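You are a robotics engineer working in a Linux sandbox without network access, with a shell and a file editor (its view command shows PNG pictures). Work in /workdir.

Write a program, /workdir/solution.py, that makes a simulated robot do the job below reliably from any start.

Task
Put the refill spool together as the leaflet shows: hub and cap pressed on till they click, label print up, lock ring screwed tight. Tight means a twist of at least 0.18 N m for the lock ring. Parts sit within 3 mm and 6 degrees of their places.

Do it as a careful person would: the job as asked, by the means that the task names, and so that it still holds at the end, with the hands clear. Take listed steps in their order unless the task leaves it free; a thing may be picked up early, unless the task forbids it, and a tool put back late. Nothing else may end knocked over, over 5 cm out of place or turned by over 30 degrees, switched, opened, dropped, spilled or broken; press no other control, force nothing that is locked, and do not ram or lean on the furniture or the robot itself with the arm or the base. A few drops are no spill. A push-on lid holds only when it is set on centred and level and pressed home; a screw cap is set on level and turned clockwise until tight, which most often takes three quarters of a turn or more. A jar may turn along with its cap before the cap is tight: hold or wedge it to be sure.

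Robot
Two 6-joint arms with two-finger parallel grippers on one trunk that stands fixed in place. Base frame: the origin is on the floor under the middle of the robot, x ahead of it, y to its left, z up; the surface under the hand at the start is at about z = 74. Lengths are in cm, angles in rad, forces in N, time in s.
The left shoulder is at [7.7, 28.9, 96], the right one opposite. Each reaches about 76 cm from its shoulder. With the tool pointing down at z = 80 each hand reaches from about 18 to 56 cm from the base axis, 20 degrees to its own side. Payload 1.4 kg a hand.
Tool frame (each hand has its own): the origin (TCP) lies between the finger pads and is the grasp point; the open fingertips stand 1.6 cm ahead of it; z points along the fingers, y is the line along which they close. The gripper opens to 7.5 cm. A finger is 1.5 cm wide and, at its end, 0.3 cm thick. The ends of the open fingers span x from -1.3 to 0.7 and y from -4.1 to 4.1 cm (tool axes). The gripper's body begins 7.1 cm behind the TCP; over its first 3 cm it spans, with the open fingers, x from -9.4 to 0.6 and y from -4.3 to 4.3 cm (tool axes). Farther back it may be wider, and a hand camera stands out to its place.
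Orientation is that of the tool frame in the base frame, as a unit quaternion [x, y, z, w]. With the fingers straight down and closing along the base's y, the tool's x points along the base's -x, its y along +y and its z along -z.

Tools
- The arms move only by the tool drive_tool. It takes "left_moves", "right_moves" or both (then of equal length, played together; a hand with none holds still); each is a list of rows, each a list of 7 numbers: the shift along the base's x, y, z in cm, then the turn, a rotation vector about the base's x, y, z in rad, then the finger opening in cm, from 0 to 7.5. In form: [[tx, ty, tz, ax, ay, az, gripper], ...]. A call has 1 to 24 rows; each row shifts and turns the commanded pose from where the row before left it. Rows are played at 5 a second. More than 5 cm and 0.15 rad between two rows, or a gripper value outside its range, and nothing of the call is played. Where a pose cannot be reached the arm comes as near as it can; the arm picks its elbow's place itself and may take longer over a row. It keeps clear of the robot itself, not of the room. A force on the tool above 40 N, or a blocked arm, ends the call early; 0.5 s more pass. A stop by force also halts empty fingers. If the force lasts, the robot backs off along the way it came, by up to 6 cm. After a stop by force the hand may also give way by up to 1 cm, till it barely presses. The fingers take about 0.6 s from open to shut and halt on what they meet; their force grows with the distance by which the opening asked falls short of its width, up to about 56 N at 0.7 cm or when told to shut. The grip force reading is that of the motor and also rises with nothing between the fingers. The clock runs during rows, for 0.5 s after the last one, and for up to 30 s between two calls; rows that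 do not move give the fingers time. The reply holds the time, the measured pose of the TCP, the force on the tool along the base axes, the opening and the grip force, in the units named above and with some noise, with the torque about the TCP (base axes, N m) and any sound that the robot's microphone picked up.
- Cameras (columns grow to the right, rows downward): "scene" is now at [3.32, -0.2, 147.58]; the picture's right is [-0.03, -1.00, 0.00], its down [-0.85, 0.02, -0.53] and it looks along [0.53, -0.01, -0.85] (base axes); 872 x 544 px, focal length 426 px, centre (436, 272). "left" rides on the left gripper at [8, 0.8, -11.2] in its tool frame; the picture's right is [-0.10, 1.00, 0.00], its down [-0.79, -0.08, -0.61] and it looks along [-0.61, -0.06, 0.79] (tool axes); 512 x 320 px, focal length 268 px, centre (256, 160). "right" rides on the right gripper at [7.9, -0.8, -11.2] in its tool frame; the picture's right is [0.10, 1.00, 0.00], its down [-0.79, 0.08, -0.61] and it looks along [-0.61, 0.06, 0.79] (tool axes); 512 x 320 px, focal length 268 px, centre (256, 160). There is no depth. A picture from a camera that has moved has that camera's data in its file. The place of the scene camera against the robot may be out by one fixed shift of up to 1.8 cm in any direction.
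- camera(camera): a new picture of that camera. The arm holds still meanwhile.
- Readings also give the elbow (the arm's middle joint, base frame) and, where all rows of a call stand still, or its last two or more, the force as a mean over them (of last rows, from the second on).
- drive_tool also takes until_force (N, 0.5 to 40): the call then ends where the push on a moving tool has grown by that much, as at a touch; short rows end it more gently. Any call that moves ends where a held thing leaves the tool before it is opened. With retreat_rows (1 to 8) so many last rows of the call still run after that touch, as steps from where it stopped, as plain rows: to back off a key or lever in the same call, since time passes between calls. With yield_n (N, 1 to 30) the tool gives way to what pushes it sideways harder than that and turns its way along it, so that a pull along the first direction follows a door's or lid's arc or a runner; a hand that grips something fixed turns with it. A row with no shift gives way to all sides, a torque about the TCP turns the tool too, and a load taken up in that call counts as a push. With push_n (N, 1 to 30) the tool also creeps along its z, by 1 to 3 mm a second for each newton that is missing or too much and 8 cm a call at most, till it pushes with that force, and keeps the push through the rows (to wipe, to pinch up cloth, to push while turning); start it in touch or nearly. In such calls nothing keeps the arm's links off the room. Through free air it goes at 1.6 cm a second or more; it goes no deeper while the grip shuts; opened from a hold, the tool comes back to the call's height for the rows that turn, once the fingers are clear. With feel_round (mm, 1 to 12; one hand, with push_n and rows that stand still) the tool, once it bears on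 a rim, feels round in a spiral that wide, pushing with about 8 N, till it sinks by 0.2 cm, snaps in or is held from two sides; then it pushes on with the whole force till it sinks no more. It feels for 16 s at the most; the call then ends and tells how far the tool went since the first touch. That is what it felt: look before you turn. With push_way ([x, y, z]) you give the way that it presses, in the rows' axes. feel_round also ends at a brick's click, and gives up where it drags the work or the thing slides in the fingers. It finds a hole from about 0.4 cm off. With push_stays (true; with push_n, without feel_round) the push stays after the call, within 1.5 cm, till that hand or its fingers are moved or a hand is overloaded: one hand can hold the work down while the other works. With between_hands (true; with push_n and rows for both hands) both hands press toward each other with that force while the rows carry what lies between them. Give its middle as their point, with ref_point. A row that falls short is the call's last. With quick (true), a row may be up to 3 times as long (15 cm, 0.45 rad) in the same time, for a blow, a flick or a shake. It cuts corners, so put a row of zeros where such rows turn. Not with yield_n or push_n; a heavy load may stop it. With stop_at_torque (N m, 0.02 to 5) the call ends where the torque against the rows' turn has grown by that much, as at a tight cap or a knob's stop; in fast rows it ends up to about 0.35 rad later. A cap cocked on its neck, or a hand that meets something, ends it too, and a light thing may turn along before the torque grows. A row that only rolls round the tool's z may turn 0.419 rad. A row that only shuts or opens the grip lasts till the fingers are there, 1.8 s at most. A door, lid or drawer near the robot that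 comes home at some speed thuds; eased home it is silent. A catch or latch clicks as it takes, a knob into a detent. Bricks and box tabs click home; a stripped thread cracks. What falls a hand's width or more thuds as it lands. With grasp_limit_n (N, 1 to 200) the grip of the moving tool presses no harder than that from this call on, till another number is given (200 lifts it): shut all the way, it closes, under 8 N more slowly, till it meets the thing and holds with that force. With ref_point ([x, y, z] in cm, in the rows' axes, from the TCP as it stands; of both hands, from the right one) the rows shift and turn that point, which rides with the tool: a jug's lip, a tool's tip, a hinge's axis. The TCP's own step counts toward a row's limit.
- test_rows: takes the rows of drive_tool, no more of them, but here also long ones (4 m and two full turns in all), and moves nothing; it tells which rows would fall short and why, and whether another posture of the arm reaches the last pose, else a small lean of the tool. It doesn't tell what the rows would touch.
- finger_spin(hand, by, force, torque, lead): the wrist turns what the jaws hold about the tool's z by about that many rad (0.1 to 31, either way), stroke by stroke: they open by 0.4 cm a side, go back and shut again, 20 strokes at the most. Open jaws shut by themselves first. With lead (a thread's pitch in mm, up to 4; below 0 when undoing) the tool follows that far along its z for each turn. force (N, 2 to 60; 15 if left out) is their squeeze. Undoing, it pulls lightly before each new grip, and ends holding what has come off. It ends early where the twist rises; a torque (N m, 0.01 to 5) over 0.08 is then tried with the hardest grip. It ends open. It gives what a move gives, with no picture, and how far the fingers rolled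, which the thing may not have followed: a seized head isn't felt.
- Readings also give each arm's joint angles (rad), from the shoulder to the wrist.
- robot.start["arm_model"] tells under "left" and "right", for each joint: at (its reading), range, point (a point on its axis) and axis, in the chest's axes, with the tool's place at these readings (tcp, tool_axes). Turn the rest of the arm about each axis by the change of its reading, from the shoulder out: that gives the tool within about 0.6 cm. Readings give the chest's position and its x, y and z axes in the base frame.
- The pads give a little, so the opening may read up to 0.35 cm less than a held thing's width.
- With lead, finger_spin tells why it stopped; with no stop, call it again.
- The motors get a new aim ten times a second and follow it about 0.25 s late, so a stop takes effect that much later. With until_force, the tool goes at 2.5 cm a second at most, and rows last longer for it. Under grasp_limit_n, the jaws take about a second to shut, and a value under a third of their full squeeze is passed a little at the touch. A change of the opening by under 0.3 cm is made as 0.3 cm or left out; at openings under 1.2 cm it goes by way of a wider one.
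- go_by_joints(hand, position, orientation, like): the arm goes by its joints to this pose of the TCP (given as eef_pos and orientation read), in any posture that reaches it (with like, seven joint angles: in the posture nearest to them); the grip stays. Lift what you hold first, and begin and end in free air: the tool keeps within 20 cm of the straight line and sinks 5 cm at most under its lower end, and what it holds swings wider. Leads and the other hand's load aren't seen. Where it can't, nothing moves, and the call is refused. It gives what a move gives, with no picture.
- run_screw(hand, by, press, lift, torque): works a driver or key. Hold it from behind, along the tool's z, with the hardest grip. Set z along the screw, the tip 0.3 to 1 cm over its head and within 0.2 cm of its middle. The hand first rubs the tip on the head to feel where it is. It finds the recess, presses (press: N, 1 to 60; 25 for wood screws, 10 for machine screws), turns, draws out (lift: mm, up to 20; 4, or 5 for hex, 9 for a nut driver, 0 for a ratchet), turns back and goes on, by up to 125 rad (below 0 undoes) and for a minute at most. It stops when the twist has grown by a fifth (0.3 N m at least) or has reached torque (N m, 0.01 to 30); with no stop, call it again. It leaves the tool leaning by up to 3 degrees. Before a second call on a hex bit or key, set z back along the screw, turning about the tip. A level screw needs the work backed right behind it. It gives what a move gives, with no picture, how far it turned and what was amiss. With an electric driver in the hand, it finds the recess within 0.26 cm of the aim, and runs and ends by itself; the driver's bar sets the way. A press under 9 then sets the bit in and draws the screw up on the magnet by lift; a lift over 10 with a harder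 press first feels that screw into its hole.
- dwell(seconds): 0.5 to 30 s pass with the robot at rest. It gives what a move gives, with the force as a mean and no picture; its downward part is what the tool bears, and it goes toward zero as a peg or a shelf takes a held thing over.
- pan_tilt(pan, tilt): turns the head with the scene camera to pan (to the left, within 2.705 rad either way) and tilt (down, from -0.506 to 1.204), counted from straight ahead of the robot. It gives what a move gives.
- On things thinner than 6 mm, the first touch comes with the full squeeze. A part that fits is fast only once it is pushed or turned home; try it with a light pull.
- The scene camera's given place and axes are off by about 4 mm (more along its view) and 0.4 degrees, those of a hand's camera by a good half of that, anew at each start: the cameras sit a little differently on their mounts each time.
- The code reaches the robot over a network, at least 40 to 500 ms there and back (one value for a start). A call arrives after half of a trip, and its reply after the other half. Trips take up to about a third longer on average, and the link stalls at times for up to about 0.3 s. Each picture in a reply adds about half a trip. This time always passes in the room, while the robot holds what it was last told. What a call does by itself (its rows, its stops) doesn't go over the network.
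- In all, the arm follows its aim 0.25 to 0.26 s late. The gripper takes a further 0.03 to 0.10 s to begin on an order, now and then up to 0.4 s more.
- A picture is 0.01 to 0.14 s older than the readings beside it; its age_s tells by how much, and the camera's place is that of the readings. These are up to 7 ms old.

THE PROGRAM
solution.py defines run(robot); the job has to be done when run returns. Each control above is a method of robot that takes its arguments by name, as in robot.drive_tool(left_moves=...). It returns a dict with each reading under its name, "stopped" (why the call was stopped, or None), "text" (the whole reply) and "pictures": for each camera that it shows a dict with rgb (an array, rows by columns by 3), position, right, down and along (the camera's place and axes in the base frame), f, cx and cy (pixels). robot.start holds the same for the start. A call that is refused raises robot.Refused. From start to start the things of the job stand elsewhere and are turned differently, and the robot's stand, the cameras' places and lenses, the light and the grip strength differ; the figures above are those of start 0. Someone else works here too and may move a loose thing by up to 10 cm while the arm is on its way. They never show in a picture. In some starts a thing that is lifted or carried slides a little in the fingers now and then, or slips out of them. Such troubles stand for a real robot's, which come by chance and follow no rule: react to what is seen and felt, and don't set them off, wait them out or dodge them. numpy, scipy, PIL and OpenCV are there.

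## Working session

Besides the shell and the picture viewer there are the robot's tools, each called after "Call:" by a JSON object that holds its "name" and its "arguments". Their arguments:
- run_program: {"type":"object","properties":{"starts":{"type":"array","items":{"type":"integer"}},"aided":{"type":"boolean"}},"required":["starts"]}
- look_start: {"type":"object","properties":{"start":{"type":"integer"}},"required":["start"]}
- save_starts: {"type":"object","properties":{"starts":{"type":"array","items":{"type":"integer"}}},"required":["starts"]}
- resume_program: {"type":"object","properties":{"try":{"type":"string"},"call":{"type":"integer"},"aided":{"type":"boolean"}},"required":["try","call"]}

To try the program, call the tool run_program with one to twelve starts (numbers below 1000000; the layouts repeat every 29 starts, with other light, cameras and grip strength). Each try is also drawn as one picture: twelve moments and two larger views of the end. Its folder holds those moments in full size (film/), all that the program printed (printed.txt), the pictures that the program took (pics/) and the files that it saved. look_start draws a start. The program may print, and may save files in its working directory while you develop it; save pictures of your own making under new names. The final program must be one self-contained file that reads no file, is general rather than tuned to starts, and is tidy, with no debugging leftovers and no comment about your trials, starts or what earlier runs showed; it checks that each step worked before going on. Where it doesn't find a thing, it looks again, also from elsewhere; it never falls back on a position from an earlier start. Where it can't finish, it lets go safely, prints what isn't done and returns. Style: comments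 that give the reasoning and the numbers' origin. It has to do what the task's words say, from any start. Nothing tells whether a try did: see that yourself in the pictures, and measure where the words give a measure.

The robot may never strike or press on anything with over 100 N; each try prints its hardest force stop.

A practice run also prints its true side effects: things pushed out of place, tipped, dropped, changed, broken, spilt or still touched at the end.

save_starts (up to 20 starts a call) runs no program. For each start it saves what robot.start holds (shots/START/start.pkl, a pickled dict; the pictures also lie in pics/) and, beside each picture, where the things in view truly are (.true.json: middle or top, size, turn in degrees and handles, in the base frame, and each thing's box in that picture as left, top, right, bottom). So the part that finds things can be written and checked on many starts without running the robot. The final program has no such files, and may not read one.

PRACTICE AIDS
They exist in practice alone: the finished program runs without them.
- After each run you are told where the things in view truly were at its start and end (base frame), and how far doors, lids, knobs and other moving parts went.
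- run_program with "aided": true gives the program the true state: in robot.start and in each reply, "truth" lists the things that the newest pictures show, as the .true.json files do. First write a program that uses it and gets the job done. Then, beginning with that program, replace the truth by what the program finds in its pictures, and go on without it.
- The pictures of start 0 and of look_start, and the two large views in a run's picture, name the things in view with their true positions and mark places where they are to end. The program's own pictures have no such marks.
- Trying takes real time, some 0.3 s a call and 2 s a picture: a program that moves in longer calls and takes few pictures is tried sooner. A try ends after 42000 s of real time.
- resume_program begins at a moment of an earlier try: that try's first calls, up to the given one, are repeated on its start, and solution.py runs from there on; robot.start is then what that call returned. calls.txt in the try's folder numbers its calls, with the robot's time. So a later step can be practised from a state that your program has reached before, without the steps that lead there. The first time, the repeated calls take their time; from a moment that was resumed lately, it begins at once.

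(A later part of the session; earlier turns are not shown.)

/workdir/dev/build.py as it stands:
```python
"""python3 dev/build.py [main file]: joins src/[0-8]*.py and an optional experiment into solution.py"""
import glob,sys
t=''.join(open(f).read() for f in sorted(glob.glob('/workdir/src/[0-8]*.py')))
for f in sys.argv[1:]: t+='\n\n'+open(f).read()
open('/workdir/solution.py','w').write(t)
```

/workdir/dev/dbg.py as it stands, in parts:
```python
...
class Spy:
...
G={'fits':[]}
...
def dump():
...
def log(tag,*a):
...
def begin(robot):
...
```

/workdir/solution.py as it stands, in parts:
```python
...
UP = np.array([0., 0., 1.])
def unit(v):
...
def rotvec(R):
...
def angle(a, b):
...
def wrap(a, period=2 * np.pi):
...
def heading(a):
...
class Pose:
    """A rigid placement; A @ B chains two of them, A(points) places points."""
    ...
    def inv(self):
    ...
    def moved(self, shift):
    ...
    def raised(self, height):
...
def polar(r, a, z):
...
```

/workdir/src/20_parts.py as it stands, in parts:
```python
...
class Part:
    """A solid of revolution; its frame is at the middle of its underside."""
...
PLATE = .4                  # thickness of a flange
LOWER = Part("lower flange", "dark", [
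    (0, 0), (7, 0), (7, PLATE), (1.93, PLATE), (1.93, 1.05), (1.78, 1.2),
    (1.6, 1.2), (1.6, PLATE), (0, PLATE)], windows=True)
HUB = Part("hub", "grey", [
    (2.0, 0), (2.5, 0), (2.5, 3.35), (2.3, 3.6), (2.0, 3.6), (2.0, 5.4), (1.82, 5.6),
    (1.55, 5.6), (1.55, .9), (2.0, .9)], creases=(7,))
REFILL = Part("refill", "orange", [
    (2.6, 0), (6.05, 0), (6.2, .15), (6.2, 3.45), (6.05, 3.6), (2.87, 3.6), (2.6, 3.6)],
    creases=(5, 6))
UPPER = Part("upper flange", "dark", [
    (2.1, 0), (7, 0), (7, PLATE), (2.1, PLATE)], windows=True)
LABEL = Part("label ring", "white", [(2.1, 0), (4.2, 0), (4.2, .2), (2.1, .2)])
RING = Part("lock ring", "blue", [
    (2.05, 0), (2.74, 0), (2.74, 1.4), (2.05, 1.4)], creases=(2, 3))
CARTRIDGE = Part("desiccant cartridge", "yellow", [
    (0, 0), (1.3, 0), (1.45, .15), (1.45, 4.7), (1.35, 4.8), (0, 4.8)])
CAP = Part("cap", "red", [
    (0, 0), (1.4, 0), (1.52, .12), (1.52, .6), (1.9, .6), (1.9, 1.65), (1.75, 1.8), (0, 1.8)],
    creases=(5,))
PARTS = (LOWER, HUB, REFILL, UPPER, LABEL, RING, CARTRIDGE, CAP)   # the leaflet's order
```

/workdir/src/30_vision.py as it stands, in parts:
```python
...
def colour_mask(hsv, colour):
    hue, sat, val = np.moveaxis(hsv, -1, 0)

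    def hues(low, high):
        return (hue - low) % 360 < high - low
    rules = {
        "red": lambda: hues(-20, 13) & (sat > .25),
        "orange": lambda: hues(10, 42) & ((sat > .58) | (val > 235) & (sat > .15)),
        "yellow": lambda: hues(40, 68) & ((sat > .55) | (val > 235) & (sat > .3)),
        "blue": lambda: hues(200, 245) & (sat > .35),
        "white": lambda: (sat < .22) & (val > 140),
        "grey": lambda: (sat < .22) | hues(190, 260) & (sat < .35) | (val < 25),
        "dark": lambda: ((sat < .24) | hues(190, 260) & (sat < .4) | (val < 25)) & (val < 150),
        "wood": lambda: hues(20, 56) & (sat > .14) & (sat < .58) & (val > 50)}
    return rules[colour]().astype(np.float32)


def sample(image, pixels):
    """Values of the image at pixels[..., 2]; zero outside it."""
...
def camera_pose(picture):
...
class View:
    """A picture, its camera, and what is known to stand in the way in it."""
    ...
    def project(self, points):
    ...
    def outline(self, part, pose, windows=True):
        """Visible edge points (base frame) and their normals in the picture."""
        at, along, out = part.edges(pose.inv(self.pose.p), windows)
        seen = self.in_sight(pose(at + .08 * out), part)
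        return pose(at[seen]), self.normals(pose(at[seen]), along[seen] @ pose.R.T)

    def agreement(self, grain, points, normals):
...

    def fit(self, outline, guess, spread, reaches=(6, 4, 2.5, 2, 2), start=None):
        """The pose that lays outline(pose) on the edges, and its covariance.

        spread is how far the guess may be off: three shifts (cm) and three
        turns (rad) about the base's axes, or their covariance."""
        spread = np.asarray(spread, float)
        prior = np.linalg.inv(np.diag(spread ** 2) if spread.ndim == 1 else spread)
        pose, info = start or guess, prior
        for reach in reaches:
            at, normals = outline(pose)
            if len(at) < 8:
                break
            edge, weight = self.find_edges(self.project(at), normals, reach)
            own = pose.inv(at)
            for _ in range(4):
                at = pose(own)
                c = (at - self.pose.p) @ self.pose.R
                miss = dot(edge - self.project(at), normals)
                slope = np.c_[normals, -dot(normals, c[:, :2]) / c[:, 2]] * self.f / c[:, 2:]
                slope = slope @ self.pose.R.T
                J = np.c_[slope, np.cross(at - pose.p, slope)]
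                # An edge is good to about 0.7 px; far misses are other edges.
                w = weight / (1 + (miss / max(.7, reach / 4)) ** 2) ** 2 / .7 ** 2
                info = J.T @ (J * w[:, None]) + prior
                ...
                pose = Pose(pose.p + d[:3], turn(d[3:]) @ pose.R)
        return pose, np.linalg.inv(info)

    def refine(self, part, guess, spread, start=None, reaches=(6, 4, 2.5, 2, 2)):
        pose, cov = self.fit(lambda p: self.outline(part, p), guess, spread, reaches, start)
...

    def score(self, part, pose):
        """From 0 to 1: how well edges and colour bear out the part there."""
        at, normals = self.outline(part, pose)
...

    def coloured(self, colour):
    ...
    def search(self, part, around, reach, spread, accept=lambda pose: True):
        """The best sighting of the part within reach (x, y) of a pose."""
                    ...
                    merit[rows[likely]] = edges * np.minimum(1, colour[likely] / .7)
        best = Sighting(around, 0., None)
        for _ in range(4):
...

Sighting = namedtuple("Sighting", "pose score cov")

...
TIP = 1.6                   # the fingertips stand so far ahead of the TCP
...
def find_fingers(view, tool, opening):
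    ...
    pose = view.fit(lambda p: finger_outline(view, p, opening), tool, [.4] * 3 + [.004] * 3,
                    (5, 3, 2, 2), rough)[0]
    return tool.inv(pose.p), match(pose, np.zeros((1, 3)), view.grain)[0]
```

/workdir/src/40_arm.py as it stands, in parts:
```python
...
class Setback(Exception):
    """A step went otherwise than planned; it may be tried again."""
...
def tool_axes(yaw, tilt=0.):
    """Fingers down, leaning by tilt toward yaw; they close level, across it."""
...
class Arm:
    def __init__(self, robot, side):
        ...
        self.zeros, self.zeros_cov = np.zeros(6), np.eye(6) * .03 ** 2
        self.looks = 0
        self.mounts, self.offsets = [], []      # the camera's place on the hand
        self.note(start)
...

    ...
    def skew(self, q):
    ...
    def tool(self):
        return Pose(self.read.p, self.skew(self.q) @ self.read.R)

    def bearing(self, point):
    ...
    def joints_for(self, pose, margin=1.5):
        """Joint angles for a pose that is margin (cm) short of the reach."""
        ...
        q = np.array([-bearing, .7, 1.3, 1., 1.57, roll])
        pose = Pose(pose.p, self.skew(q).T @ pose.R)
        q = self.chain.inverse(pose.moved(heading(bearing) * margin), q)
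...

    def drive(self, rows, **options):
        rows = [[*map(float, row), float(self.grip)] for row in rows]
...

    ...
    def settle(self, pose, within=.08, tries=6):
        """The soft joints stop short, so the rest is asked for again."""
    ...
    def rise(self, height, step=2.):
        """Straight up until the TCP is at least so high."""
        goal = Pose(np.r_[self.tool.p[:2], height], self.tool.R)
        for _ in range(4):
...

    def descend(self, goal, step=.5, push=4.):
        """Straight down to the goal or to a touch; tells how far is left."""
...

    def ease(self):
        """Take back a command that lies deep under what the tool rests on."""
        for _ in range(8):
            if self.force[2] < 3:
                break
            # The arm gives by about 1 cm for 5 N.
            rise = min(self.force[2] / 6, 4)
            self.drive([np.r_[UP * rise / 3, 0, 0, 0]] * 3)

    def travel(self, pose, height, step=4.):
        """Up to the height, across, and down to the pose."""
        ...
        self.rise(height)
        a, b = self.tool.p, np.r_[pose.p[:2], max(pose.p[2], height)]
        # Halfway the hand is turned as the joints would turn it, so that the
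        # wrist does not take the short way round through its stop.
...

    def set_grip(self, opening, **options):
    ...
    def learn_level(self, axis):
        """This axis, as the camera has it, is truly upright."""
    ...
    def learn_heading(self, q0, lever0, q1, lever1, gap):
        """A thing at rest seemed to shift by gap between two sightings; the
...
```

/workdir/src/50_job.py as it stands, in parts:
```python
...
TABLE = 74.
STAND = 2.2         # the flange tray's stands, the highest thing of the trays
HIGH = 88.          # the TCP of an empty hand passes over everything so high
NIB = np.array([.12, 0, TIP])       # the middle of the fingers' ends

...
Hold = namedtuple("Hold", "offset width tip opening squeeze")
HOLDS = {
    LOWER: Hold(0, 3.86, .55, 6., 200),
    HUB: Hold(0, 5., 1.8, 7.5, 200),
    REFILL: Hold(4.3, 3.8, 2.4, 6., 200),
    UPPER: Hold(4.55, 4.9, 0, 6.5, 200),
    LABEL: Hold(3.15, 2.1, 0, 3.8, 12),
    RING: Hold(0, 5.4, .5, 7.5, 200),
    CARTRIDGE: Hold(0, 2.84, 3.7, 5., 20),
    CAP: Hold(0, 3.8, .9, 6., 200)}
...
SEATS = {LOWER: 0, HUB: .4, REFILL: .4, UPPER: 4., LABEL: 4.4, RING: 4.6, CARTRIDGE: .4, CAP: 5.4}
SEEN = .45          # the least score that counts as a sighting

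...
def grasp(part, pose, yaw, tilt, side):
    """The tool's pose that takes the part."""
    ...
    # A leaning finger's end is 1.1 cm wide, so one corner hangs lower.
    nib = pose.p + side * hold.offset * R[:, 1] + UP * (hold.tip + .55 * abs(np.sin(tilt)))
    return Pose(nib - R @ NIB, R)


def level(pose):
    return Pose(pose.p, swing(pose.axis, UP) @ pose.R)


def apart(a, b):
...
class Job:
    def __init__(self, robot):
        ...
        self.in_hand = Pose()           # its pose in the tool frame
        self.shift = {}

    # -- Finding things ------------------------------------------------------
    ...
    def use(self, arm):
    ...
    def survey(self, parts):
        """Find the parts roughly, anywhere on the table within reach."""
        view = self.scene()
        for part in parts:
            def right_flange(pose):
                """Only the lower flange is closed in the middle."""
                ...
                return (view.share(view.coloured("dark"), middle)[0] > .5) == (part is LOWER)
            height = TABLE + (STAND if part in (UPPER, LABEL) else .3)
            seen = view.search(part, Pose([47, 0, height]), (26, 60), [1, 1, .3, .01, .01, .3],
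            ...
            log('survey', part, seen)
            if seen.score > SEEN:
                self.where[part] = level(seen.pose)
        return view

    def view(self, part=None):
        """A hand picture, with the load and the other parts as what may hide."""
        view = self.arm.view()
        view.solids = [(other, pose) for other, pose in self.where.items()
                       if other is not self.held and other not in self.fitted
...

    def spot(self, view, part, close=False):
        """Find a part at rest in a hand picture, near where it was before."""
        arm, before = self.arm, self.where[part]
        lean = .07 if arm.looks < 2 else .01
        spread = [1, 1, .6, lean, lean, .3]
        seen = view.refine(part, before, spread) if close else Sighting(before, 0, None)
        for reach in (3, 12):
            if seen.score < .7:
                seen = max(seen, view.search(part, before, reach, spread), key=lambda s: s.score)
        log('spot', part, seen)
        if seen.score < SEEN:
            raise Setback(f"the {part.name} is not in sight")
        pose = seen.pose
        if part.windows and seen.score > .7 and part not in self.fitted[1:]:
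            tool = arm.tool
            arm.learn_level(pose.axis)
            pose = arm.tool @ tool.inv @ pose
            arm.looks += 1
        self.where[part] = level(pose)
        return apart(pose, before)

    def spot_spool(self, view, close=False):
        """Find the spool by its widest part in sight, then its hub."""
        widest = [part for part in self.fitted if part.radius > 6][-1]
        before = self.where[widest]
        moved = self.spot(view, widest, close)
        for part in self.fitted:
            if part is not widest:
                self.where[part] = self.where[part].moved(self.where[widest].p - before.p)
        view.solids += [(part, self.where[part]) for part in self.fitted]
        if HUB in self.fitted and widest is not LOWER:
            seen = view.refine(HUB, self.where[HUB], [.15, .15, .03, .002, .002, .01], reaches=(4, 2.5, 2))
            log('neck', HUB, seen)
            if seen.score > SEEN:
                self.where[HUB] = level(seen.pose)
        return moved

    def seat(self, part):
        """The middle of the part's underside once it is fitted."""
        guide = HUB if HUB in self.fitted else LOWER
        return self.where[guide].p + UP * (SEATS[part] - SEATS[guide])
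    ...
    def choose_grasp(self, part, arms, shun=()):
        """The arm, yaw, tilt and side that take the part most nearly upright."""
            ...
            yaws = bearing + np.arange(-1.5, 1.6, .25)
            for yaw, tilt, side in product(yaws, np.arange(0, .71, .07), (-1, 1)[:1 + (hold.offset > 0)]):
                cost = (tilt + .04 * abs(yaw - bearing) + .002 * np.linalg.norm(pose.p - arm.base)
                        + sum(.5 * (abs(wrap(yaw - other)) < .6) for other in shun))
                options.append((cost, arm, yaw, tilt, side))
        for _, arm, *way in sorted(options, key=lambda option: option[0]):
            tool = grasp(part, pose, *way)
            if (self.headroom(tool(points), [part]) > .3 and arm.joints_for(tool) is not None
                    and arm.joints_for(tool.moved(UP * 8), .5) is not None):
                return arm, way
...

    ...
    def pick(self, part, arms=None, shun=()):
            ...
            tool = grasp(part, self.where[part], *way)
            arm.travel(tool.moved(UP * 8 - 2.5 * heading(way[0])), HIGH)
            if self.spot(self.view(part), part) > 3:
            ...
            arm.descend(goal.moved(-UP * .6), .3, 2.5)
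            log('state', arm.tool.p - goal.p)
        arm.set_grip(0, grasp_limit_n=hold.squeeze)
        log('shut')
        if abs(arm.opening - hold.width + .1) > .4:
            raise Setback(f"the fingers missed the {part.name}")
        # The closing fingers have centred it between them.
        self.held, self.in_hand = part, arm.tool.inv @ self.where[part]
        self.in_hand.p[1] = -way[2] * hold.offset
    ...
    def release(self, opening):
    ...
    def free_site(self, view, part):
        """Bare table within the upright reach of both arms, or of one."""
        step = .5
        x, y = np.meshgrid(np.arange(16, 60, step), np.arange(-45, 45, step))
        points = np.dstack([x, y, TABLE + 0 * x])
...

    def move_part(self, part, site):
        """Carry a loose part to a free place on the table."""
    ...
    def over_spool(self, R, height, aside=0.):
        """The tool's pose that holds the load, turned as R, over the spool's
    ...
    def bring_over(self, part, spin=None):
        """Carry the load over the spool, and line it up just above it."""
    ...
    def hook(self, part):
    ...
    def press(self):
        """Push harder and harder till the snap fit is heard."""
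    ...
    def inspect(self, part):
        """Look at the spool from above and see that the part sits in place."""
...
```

View /tmp/z.png

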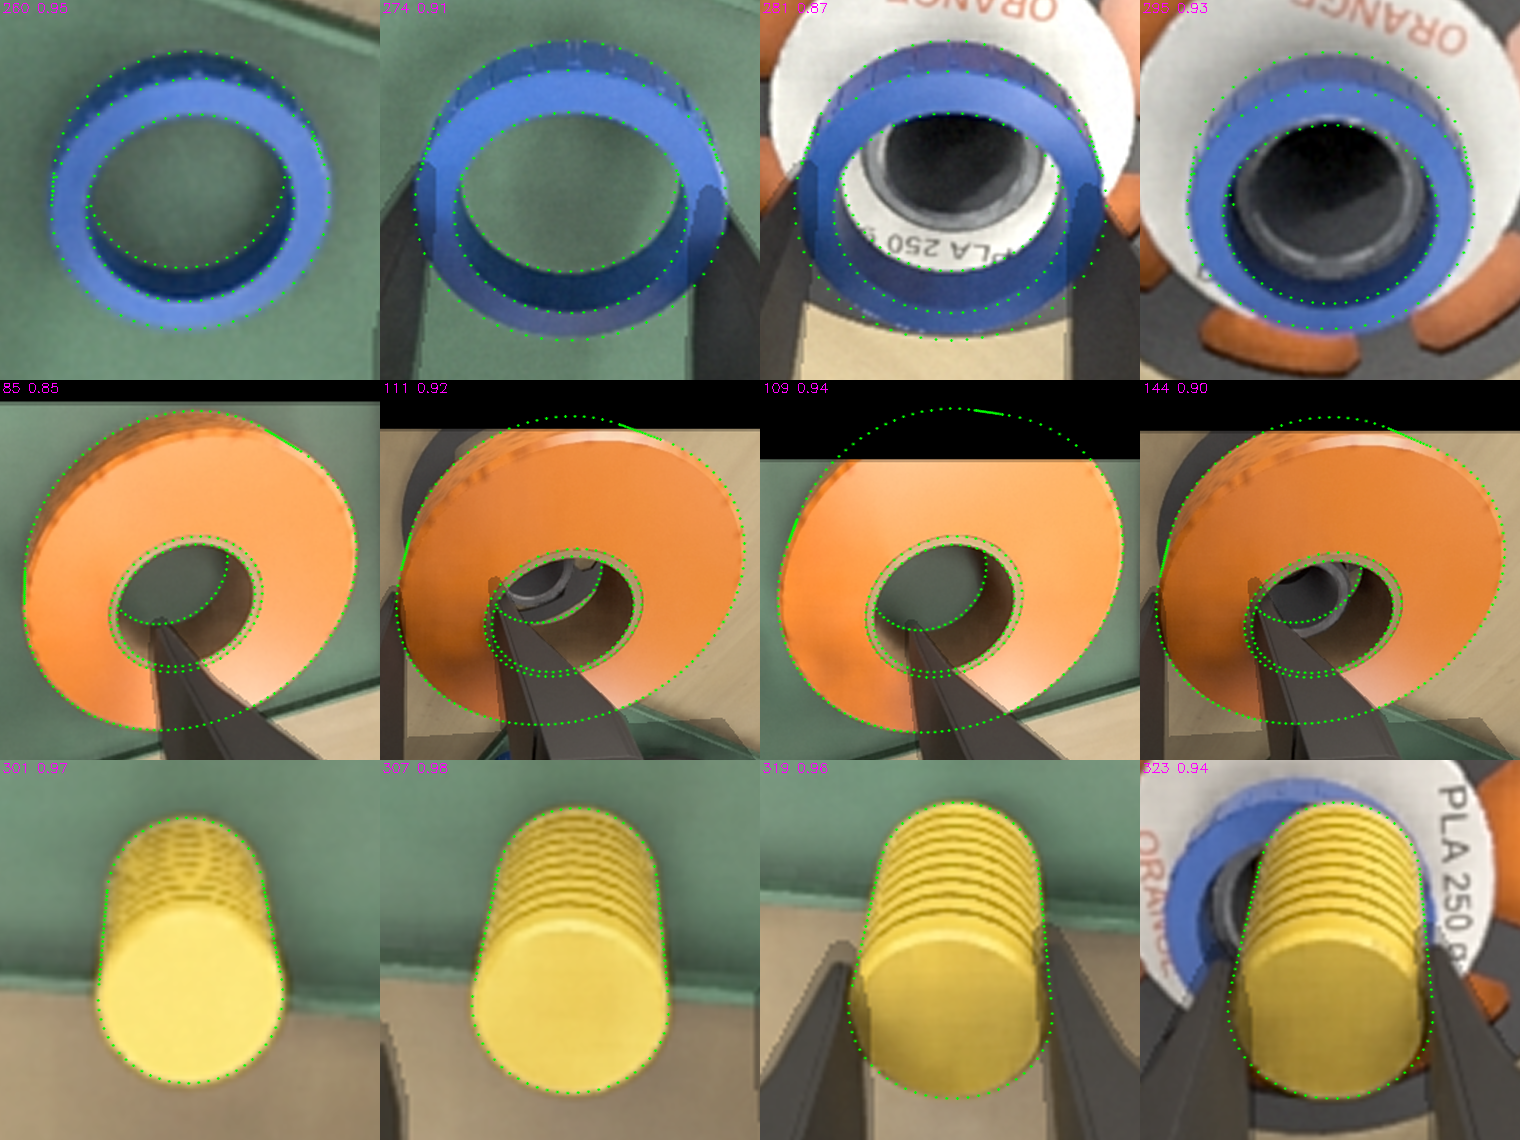

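```bash
cd /workdir; python3 - <<'E'
p='src/20_parts.py'; t=open(p).read()
a=t.index("LOWER = Part(")
t=t[:a]+'''LOWER = Part("lower flange", "dark", [
    (0, 0), (7, 0), (7, PLATE), (1.92, PLATE), (1.92, 1.02), (1.72, 1.2),
    (1.6, 1.2), (1.6, PLATE), (0, PLATE)], windows=True)
HUB = Part("hub", "grey", [
    (2.0, 0), (2.5, 0), (2.5, 3.42), (2.3, 3.6), (1.99, 3.6), (1.99, 5.46), (1.82, 5.6),
    (1.54, 5.6), (1.54, .85), (2.0, .85)], creases=(7,))
REFILL = Part("refill", "orange", [
    (2.58, 0), (6.0, 0), (6.2, .2), (6.2, 3.38), (6.0, 3.6), (2.89, 3.6), (2.58, 3.6)],
    creases=(5, 6))
UPPER = Part("upper flange", "dark", [
    (2.1, 0), (7, 0), (7, PLATE), (2.1, PLATE)], windows=True)
LABEL = Part("label ring", "white", [(2.09, 0), (4.2, 0), (4.2, .2), (2.09, .2)])
RING = Part("lock ring", "blue", [(2.07, 0), (2.74, 0), (2.74, 1.4), (2.06, 1.4)], creases=(2, 3))
CARTRIDGE = Part("desiccant cartridge", "yellow", [
    (0, 0), (1.3, 0), (1.45, .15), (1.45, 4.68), (1.33, 4.8), (0, 4.8)])
CAP = Part("cap", "red", [
    (0, 0), (1.4, 0), (1.52, .12), (1.52, .6), (1.9, .6), (1.9, 1.65), (1.75, 1.8), (0, 1.8)],
    creases=(5,))
PARTS = (LOWER, HUB, REFILL, UPPER, LABEL, RING, CARTRIDGE, CAP)   # the leaflet's order
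'''
open(p,'w').write(t)
p='src/30_vision.py'; t=open(p).read()
a=t.index("    def refine("); b=t.index("    def score(")
t=t[:a]+'''    def refine(self, part, guess, spread, reaches=(6, 4, 2.5, 2, 2)):
        """The best fit near a guess. Rims lie close together in a picture and
        a fit may lock on the wrong one, so it is begun from several places."""
        ray, best = unit(guess.p - self.pose.p), Sighting(guess, 0.)
        for deep, high in ((0, 0), (-1, 0), (1, 0), (0, -.5), (0, .5), (-1.5, .5), (1.5, -.5)):
            start = guess.moved((ray * deep + UP * high) * spread[2])
            pose = self.fit(lambda p: self.outline(part, p), guess, spread, reaches, start)
            best = max(best, Sighting(pose, self.score(part, pose)), key=lambda s: s.score)
            if best.score > .9:
                break
        return best

'''+t[b:]
t=t.replace('''        """The pose that lays outline(pose) on the edges, and its covariance.

        spread is how far the guess may be off: three shifts (cm) and three
        turns (rad) about the base's axes, or their covariance."""
        spread = np.asarray(spread, float)
        prior = np.linalg.inv(np.diag(spread ** 2) if spread.ndim == 1 else spread)
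        pose, info = start or guess, prior
''','''        """The pose that lays outline(pose) on the edges.

        spread is how far the guess may be off: three shifts (cm) and three
        turns (rad) about the base's axes."""
        prior, pose = np.diag(1 / np.square(spread)), start
''').replace("def fit(self, outline, guess, spread, reaches=(6, 4, 2.5, 2, 2), start=None):","def fit(self, outline, guess, spread, reaches, start):").replace("        return pose, np.linalg.inv(info)\n","        return pose\n")
t=t.replace('"pose score cov"','"pose score"').replace("Sighting(around, 0., None)","Sighting(around, 0.)").replace("(5, 3, 2, 2), rough)[0]","(5, 3, 2, 2), rough)")
t=t.replace('''        "wood": lambda''','''        "green": lambda: hues(85, 185) & (sat > .1),
        "wood": lambda''')
open(p,'w').write(t)
p='src/40_arm.py'; t=open(p).read()
t=t.replace("        self.looks = 0\n","        self.shift = np.zeros(3)    # from its readings to the scene camera's frame\n")
t=t.replace("return Pose(self.read.p, self.skew(self.q) @ self.read.R)","return Pose(self.read.p + self.shift, self.skew(self.q) @ self.read.R)")
t=t.replace("pose = Pose(pose.p, self.skew(q).T @ pose.R)","pose = Pose(pose.p - self.shift, self.skew(q).T @ pose.R)")
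open(p,'w').write(t)
p='src/50_job.py'; t=open(p).read()
t=t.replace("Sighting(before, 0, None)","Sighting(before, 0.)")
t=t.replace("        self.shift = {}\n","        self.rims = np.zeros((0, 2))    # points along the trays' rims\n")
a=t.index("    def spot(self"); b=t.index("    def spot_spool(")
t=t[:a]+'''    def spot(self, view, part, close=False):
        """Find a part at rest in a hand picture; tells how far it has moved."""
        before = self.where[part]
        lean = .15 if part is CAP else .01      # the cap may lean on a tray's rim
        spread = [1, 1, .4, lean, lean, .3]
        seen = view.refine(part, before, spread) if close else Sighting(before, 0.)
        for reach in (2, 12):
            if seen.score < .7:
                seen = max(seen, view.search(part, before, reach, spread), key=lambda s: s.score)
        log('spot', part, seen)
        if seen.score < SEEN:
            raise Setback(f"the {part.name} is not in sight")
        if part is LOWER and seen.score > .8:
            self.arm.learn_level(seen.pose.axis)
        self.where[part] = seen.pose if angle(seen.pose.axis, UP) > .06 else level(seen.pose)
        return apart(seen.pose, before)

    def calibrate(self, arm):
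        """Learn how the hand is turned, from a flange seen from two places."""
        self.use(arm)
        part = min((LOWER, UPPER), key=lambda p: np.linalg.norm(self.where[p].p - arm.base))
        expected, last = self.where[part], None
        for side in (-1, 1, -1, 1):
            yaw = arm.bearing(self.where[part].p)
            R = tool_axes(yaw, .35)
            arm.travel(Pose(self.where[part].p - 9 * heading(yaw) + 5 * side * R[:, 1] + UP * 12, R), HIGH)
            view, tool = arm.view(), arm.tool
            seen = view.search(part, self.where[part], 13, [1, 1, .8, .06, .06, .3])
            log('calib', part, seen)
            if seen.score < .6:
                continue
            own = tool.inv @ seen.pose
            arm.learn_level(seen.pose.axis)
            if last is not None:
                q, read, before = last
                first, second = Pose(read.p, arm.skew(q) @ read.R) @ before, Pose(arm.read.p, arm.tool.R) @ own
                if apart(first, second) < 1.5:
                    arm.learn_heading(q, first.p - read.p, arm.q, second.p - arm.read.p, second.p - first.p)
                    gap = expected.p - (arm.tool @ own).p
                    arm.shift = gap if np.linalg.norm(gap) < 3.5 else UP * gap[2]
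                    self.where[part] = level(arm.tool @ own)
                    log('zeros', np.degrees(rotvec(arm.skew(arm.q))), arm.shift, second.p - first.p)
                    return
            last = arm.q, arm.read, own
            self.where[part] = level(arm.tool @ own)
        raise Setback(f"the {arm.side} hand's camera does not find the {part.name}")

'''+t[b:]
t=t.replace('''            if seen.score > SEEN:
                self.where[part] = level(seen.pose)
        return view
''','''            if seen.score > SEEN:
                self.where[part] = level(seen.pose.moved(UP * (height - seen.pose.p[2])))
        trays = cv2.findContours(table_map(view, "green"), cv2.RETR_EXTERNAL, cv2.CHAIN_APPROX_NONE)[0]
        edges = np.zeros(MAP.shape[:2], np.uint8)
        cv2.polylines(edges, [cv2.convexHull(c) for c in trays if len(c) > 100], True, 1)
        self.rims = MAP[edges > 0][:, :2]
        return view
''').replace("height = TABLE + (STAND if part in (UPPER, LABEL) else .3)","height = TABLE + {LOWER: 0, UPPER: STAND, LABEL: STAND}.get(part, .3)")
t=t.replace('''def level(pose):''','''def table_map(view, colour):
    """Which places of the table have the colour."""
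    found = (sample(view.coloured(colour), view.project(MAP)) > .5).astype(np.uint8)
    return cv2.morphologyEx(found, cv2.MORPH_CLOSE, np.ones((3, 3)))


def level(pose):''').replace('''SEEN = .45 ''','''CELL = .5           # the table is mapped in cells of this size, at half a tray's height
MAP = np.dstack(np.broadcast_arrays(*np.meshgrid(np.arange(20, 74, CELL), np.arange(-62, 62, CELL)), TABLE + .6))
SEEN = .45 ''')
a=t.index("        step = .5\n        x, y = np.meshgrid"); b=t.index("    def move_part(")
t=t[:a]+'''        def distance(point):
            return np.linalg.norm((MAP - point)[..., :2], axis=-1)
        free = table_map(view, "wood")
        for other, pose in self.where.items():
            free[distance(pose.p) < other.radius + 1] = other is part
        room = cv2.distanceTransform(np.pad(free, 1), cv2.DIST_L2, 5)[1:-1, 1:-1] * CELL - part.radius
        far = np.max([distance(arm.base) for arm in self.arms], 0)
        merit = np.minimum(room, 3.5) + .15 * np.minimum(room, 6) - .5 * np.maximum(far - 42, 0)
        merit[room < .5] = -99
        return MAP.reshape(-1, 3)[merit.argmax()]

'''+t[b:]
t=t.replace('''            for yaw, tilt, side in product(yaws, np.arange(0, .71, .07), (-1, 1)[:1 + (hold.offset > 0)]):
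                cost = (tilt + .04 * abs(yaw - bearing) + .002 * np.linalg.norm(pose.p - arm.base)
                        + sum(.5 * (abs(wrap(yaw - other)) < .6) for other in shun))
                options.append((cost, arm, yaw, tilt, side))
''','''            for yaw, side in product(yaws, (-1, 1)[:1 + (hold.offset > 0)]):
                cost = (.04 * abs(yaw - bearing) + .002 * np.linalg.norm(pose.p - arm.base)
                        + sum(.5 * (abs(wrap(yaw - other)) < .6) for other in shun))
                # Fingers that reach low keep away from the trays' rims.
                tips = grasp(part, pose, yaw, 0, side)(NIB + np.outer([-1, 1], [0, hold.opening / 2, 0]))
                if tips[0, 2] < TABLE + 1.6 and len(self.rims):
                    tips = np.r_[tips, tips.mean(0) + .7 * (tips - tips.mean(0))]
                    gap = np.linalg.norm(tips[:, None, :2] - self.rims, axis=-1).min()
                    cost += .3 * max(2.5 - gap, 0)
                options += [(cost + tilt, arm, yaw, tilt, side) for tilt in np.arange(0, .71, .07)]
''')
t=t.replace("nib = pose.p + side * hold.offset * R[:, 1] + UP * (hold.tip + .55 * abs(np.sin(tilt)))","nib = pose.raised(hold.tip).p + side * hold.offset * R[:, 1] + UP * .55 * abs(np.sin(tilt))")
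t=t.replace("NIB = np.array([.12, 0, TIP]) ","NIB = np.array([0, 0, TIP]) ").replace("RING: Hold(0, 5.4, .5, 7.5, 200)","RING: Hold(0, 5.48, .4, 7., 200)").replace("CARTRIDGE: Hold(0, 2.84,","CARTRIDGE: Hold(0, 2.9,")
t=t.replace("    for part in parts:\n            def right","    for part in parts:\n            def right")
open(p,'w').write(t)
E
cat > dev/e2.py <<'E'
def run(robot):
    job=begin(robot); robot=job.robot
    try:
        view=job.survey(PARTS)
        for arm in job.arms[::-1]: job.calibrate(arm)
        site=job.free_site(view,LOWER); log('site',site)
        job.move_part(LOWER,site); job.fitted=[LOWER]
        for part in PARTS[1:6]:
            job.pick(part); arm=job.arm
            if part in (UPPER,LABEL): job.hook(part)
            else:
                R,top=job.bring_over(part)
                arm.settle(job.over_spool(R,top+.5),.06)
                left=arm.descend(job.over_spool(R,{REFILL:2.4,CARTRIDGE:2.1}.get(part,0))); log('state',left); job.view()
                if part in(HUB,CAP): job.press()
                if part is RING:
                    snapshot(job); return
                job.release(min(7.5,HOLDS[part].width+{REFILL:.4}.get(part,1.5)))
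            job.inspect(part)
    except Setback as e: print('SETBACK',e)
    finally: dump()
E
cat >> dev/dbg.py <<'E'
def snapshot(job):
    P=lambda p:(p.p,p.R)
    arms=[{k:(P(v) if isinstance(v,Pose) else v) for k,v in a.__dict__.items() if k not in('robot','chain')} for a in job.arms]
    s=dict(arms=arms,arm=job.arms.index(job.arm),where={p.name:P(w) for p,w in job.where.items()},fitted=[p.name for p in job.fitted],held=job.held and job.held.name,in_hand=P(job.in_hand),rims=job.rims,start=dict(job.robot.start))
    pickle.dump(s,open(f'snap{job.robot.n}.pkl','wb')); print('SNAP',job.robot.n)
def restore(robot,s):
    s=pickle.load(open(s,'rb')); spy=Spy(robot); spy.start=s['start']; job=G['job']=Job(spy); N={p.name:p for p in PARTS}
    for a,d in zip(job.arms,s['arms']):
        a.__dict__.update(d); a.read=Pose(*a.read)
    job.arm=job.arms[s['arm']]; job.where={N[n]:Pose(*w) for n,w in s['where'].items()}; job.fitted=[N[n] for n in s['fitted']]
    job.held=N.get(s['held']); job.in_hand=Pose(*s['in_hand']); job.rims=s['rims']; return job
E
python3 dev/build.py dev/dbg.py dev/e2.py; cat > /tmp/t.py <<'E'
exec(open('/workdir/solution.py').read())
from PIL import Image
ims=[]
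for d in ('006_start10','006_start15','006_start2','006_start4'):
    lg=pickle.load(open(f'runs/{d}/log.pkl','rb')); s=pickle.load(open(f'shots/{d.split("start")[1]}/start.pkl','rb'))
    class R: start=s; Refused=Exception
    job=begin(R); pic=lg[0][3]['pictures']['scene']; job.scene=lambda:View(pic,camera_pose(pic)); _l=log; log=lambda *a:0
    v=job.survey(PARTS); site=job.free_site(v,LOWER); im=pic['rgb'].copy()
    for q in v.project(np.c_[job.rims,74.6+0*job.rims[:,0]]): cv2.circle(im,tuple(q.astype(int)),1,(255,0,255),-1)
    for q in v.project(site+polar(7,np.arange(40)*.157,0)): cv2.circle(im,tuple(q.astype(int)),1,(255,0,0),-1)
    ims.append(im[130:480,130:800]); print(site,[(p.name[:4],job.choose_grasp(p,job.arms)[0].side[0],np.round(job.choose_grasp(p,job.arms)[1][1],2).item()) for p in PARTS])
Image.fromarray(np.vstack([np.hstack(ims[:2]),np.hstack(ims[2:])])).save('/tmp/z.png')
E
python3 /tmp/t.py
```

```text
[32.5 -0.5 74.6] [('lowe', 'l', 0.0), ('hub', 'l', 0.0), ('refi', 'l', 0.0), ('uppe', 'r', 0.0), ('labe', 'r', 0.0), ('lock', 'r', 0.0), ('desi', 'l', 0.56), ('cap', 'r', 0.7)]
[32.5  0.  74.6] [('lowe', 'l', 0.21), ('hub', 'l', 0.0), ('refi', 'l', 0.14), ('uppe', 'r', 0.0), ('labe', 'r', 0.0), ('lock', 'r', 0.0), ('desi', 'l', 0.0), ('cap', 'r', 0.63)]
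[32.   2.5 74.6] [('lowe', 'l', 0.0), ('hub', 'l', 0.0), ('refi', 'l', 0.28), ('uppe', 'r', 0.42), ('labe', 'r', 0.0), ('lock', 'r', 0.0), ('desi', 'l', 0.21), ('cap', 'r', 0.49)]
[32.   3.  74.6] [('lowe', 'l', 0.21), ('hub', 'l', 0.0), ('refi', 'l', 0.0), ('uppe', 'r', 0.0), ('labe', 'r', 0.0), ('lock', 'r', 0.0), ('desi', 'l', 0.0), ('cap', 'r', 0.56)]
```

View /tmp/z.png

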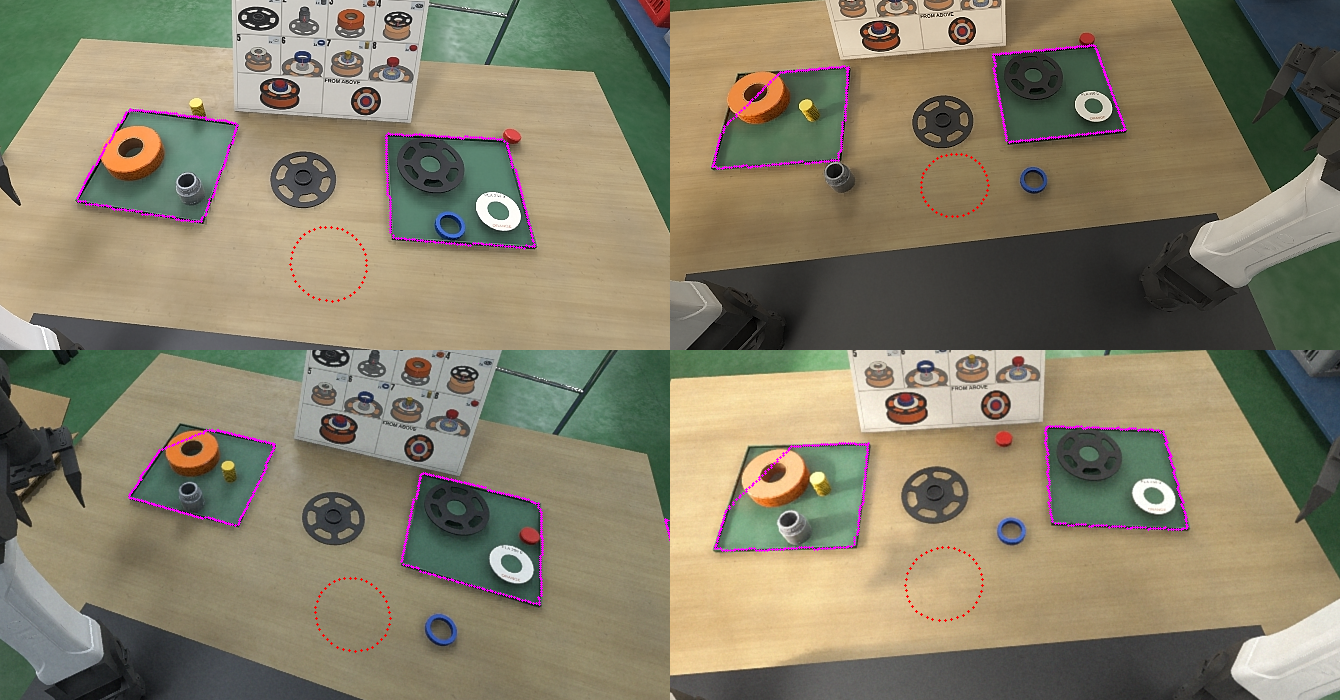

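```bash
cd /workdir; python3 - <<'E'
p='src/50_job.py'; t=open(p).read()
t=t.replace("[cv2.convexHull(c) for c in trays if len(c) > 100]","[np.int32(cv2.boxPoints(cv2.minAreaRect(c)).round())\n                              for c in trays if cv2.contourArea(c) > 600]")
t=t.replace('''arm.joints_for(tool) is not None
                    and arm.joints_for(tool.moved(UP * 8), .5) is not None):''','''arm.joints_for(tool.moved(UP * 3), .7) is not None
                    and arm.joints_for(tool, 1) is not None):''')
t=t.replace("arm.travel(tool.moved(UP * 8 - 2.5 * heading(way[0])), HIGH)","arm.travel(arm.in_reach(tool.moved(UP * 8 - 2.5 * heading(way[0]))), HIGH)")
open(p,'w').write(t)
p='src/40_arm.py'; t=open(p).read()
t=t.replace('''    def drive(self, rows''','''    def in_reach(self, pose):
        """The pose, drawn in toward the shoulder as far as needed."""
        for back in range(12):
            nearer = pose.moved(-back * heading(self.bearing(pose.p)))
            if self.joints_for(nearer, .5) is not None:
                return nearer
        return pose

    def drive(self, rows''')
t=t.replace("goal = Pose(np.r_[self.tool.p[:2], height], self.tool.R)","goal = self.in_reach(Pose(np.r_[self.tool.p[:2], height], self.tool.R))")
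t=t.replace('''        a, b = self.tool.p, np.r_[pose.p[:2], max(pose.p[2], height)]
''','''        a = self.tool.p
        b = self.in_reach(Pose(np.r_[pose.p[:2], max(pose.p[2], height)], pose.R)).p
''')
open(p,'w').write(t)
E
python3 dev/build.py dev/dbg.py dev/e2.py; python3 /tmp/t.py
```

```text
[32.5 -0.5 74.6] [('lowe', 'l', 0.0), ('hub', 'l', 0.0), ('refi', 'l', 0.0), ('uppe', 'r', 0.0), ('labe', 'r', 0.0), ('lock', 'r', 0.0), ('desi', 'l', 0.49), ('cap', 'r', 0.63)]
[32.5  0.  74.6] [('lowe', 'l', 0.0), ('hub', 'l', 0.0), ('refi', 'l', 0.0), ('uppe', 'r', 0.0), ('labe', 'r', 0.0), ('lock', 'r', 0.0), ('desi', 'l', 0.0), ('cap', 'r', 0.63)]
[32.   2.5 74.6] [('lowe', 'l', 0.0), ('hub', 'l', 0.0), ('refi', 'l', 0.07), ('uppe', 'r', 0.35), ('labe', 'r', 0.0), ('lock', 'r', 0.0), ('desi', 'l', 0.0), ('cap', 'r', 0.35)]
[32.   3.  74.6] [('lowe', 'l', 0.21), ('hub', 'l', 0.0), ('refi', 'l', 0.0), ('uppe', 'r', 0.0), ('labe', 'r', 0.0), ('lock', 'r', 0.0), ('desi', 'l', 0.0), ('cap', 'r', 0.56)]
```

Call:
{"name": "run_program", "arguments": {"starts": [3], "aided": true}}

```text
start 3: the program ran to its end; ended at 223 s after 168 calls; force stops 1, the hardest at 40 N; side effects: none; picture: runs/011_start3/film.png
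truly, at the start (base frame, cm): lower flange middle [50.5, 5.2, 74.6], turned 67.0 degrees; filament refill middle [52.6, 47.9, 76.2], turned -86.0 degrees; upper flange middle [53.9, -15.5, 76.4], turned -87.0 degrees; label ring middle [44.3, -28.0, 76.3], turned -87.0 degrees; desiccant cartridge middle [50.8, 36.0, 76.8], turned -102.0 degrees; refill hub middle [41.4, 40.3, 77.2], turned 79.0 degrees; lock ring middle [40.2, -10.9, 75.1], turned 152.0 degrees; hub cap middle [65.0, -31.5, 75.2], turned -103.0 degrees; flange tray middle [50.1, -20.5, 75.1], turned -87.0 degrees; refill tray middle [49.9, 43.2, 74.6], turned -86.0 degrees
truly, at the end (base frame, cm): lower flange middle [30.3, 2.1, 74.6], turned -27.0 degrees; filament refill middle [30.3, 2.0, 76.2], turned -131.0 degrees; upper flange middle [54.1, -15.2, 76.4], turned -89.0 degrees; label ring middle [44.3, -28.0, 76.3], turned -87.0 degrees; desiccant cartridge middle [50.8, 36.0, 76.8], turned -102.0 degrees; refill hub middle [30.3, 2.1, 77.2], turned 11.0 degrees; lock ring middle [40.2, -10.9, 75.1], turned 152.0 degrees; hub cap middle [65.0, -31.5, 75.2], turned -103.0 degrees; flange tray middle [50.1, -20.5, 75.1], turned -87.0 degrees; refill tray middle [49.9, 43.2, 74.6], turned -86.0 degrees; refill spool leaflet middle [77.5, 10.0, 87.3], turned -90.0 degrees
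truly, parts that move: near end flap turns from 0 (shut) to 170 (open) degrees: 150 at the start, 150 to 150 on the way, 150 at the end
.2  2.  74. ] t0 s0.96 [31.94  2.69 74.16] lean[ 0.02 -0.  ]
 85 l load hub true [30.1  2.1 76.1] t2 s0.83 [31.87  2.88 76.72] lean[ 0.27 -0.15]
 85 l spot lower  true [30.2  2.  74. ] t0 s0.95 [32.02  2.67 74.19] lean[0.07 0.08]
 95 l state 0.3 p[32.08  2.52 77.77] F[ 0.4 -0.4  6. ] Tz -0.01 op 4.87 gf 53.0 
 96 l load hub true [30.3  1.8 74.4] t2 s0.81 [32.11  2.56 74.9 ] lean[-0.21  0.19]
 97 l press p[32.1   2.52 77.72] F[-0.9 -0.1 10.6] Tz 0.01 op 4.87 gf 52.4 
 98 l press p[32.06  2.56 77.51] F[-1.5  1.4 17.8] Tz -0.01 op 4.87 gf 52.7 heard: snap
105 l spot lower  true [30.2  1.9 74. ] t0 s0.66 [32.19  2.71 74.16] lean[-0.02  0.01]
105 l inspect hub true [30.2  1.9 74.4] t0 s0.83 [32.21  2.71 74.65] lean[-0.55  0.87] [ 0.01 -0.    0.09]
109 l spot refill true [52.6 47.9 74.4] t0 s0.94 [54.56 49.   74.35] lean[-0.03 -0.23]
113 l spot refill true [52.6 47.9 74.4] t0 s0.91 [54.63 48.93 74.54] lean[0.18 0.06]
122 l grasp [-0.38  0.   -1.  ] 0.05 [0.09 0.03 0.05]
123 l shut p[52.93 45.1  78.46] F[-0.7 -0.4  0. ] Tz -0.04 op 3.61 gf 52.9 
126 l load refill true [52.9 47.8 76.3] t1 s0.92 [54.79 48.86 76.7 ] lean[0.53 0.22]
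130 l load refill true [38.5  6.5 81.4] t2 s0.95 [40.37  7.25 81.99] lean[ 1.07 -1.92]
130 l spot lower  true [30.2  1.9 74. ] t0 s0.60 [32.01  2.76 74.16] lean[-0.13 -0.09]
133 l load refill true [30.1  2.2 81.3] t1 s0.93 [32.04  2.83 81.69] lean[-0.1  -0.47]
147 l state -0.04 p[28.01  0.98 81.35] F[-0.5 -0.8 -1.5] Tz -0.01 op 3.55 gf 53.0 
148 l load refill true [30.1  2.  76.7] t0 s0.81 [32.07  2.8  76.95] lean[0.01 0.03]
153 l spot refill true [30.3  2.  74.4] t0 s0.74 [32.35  2.89 74.69] lean[-0.29 -0.14]
153 l neck hub true [30.3  2.1 74.4] t0 s0.84 [32.29  2.98 74.67] lean[-0.02  0.04]
153 l inspect refill true [30.3  2.  74.4] t0 s0.94 [32.38  2.86 74.61] lean[-0.28 -0.13] [ 0.09 -0.12 -0.06]
159 r spot upper  true [ 53.9 -15.5  76.2] t0 s0.83 [ 55.9  -14.93  75.92] lean[0.01 0.2 ]
162 r spot upper  true [ 53.9 -15.5  76.2] t0 s0.81 [ 55.91 -14.86  75.82] lean[0.12 0.18]
165 r grasp [-0.2  0.  -1. ] 0.07 [ 0.06 -0.02  0.07]
167 r state [ 0.05  0.08 -0.24] p[ 55.05 -19.24  77.17] F[2.7 0.2 5.9] Tz 0.0 op 6.49 gf 0.1 
168 r shut p[ 55.1  -18.82  77.29] F[ 0.6  0.4 -0.7] Tz 0.01 op 5.38 gf 6.4 stops so far: 1, the hardest at 40 N / stopped in row 1 (right hand): the force on the tool passed its limit at 40 N (the readings are from after the stop); the commanded pose is now the measured one
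SETBACK the fingers missed the upper flange
```

```bash
cd /workdir; python3 - <<'E'
p='src/50_job.py'; t=open(p).read()
t=t.replace('''            log('state', arm.tool.p - goal.p)
        arm.set_grip(0, grasp_limit_n=hold.squeeze)
''','''            log('state', arm.tool.p - goal.p)
            arm.ease(1.5)
            log('state', arm.tool.p - goal.p)
        arm.set_grip(0, grasp_limit_n=7)
        log('shut')
        arm.set_grip(0, grasp_limit_n=hold.squeeze)
''').replace("UPPER: Hold(4.55, 4.9, 0, 6.5, 200)","UPPER: Hold(4.55, 4.9, 0, 6.1, 200)").replace("LABEL: Hold(3.15, 2.1, 0, 3.8, 12)","LABEL: Hold(3.15, 2.1, 0, 3.3, 12)").replace("REFILL: Hold(4.3, 3.8, 2.4, 6., 200)","REFILL: Hold(4.3, 3.75, 2.4, 5.5, 200)")
open(p,'w').write(t)
p='src/40_arm.py'; t=open(p).read()
t=t.replace("def ease(self):","def ease(self, to=2.5):").replace("if self.force[2] < 3:","if self.force[2] < to:").replace("rise = min(self.force[2] / 6, 4)","rise = min(self.force[2] / 7, 4)")
open(p,'w').write(t)
E
python3 dev/build.py dev/dbg.py dev/e2.py
```

```text
(no output)
```

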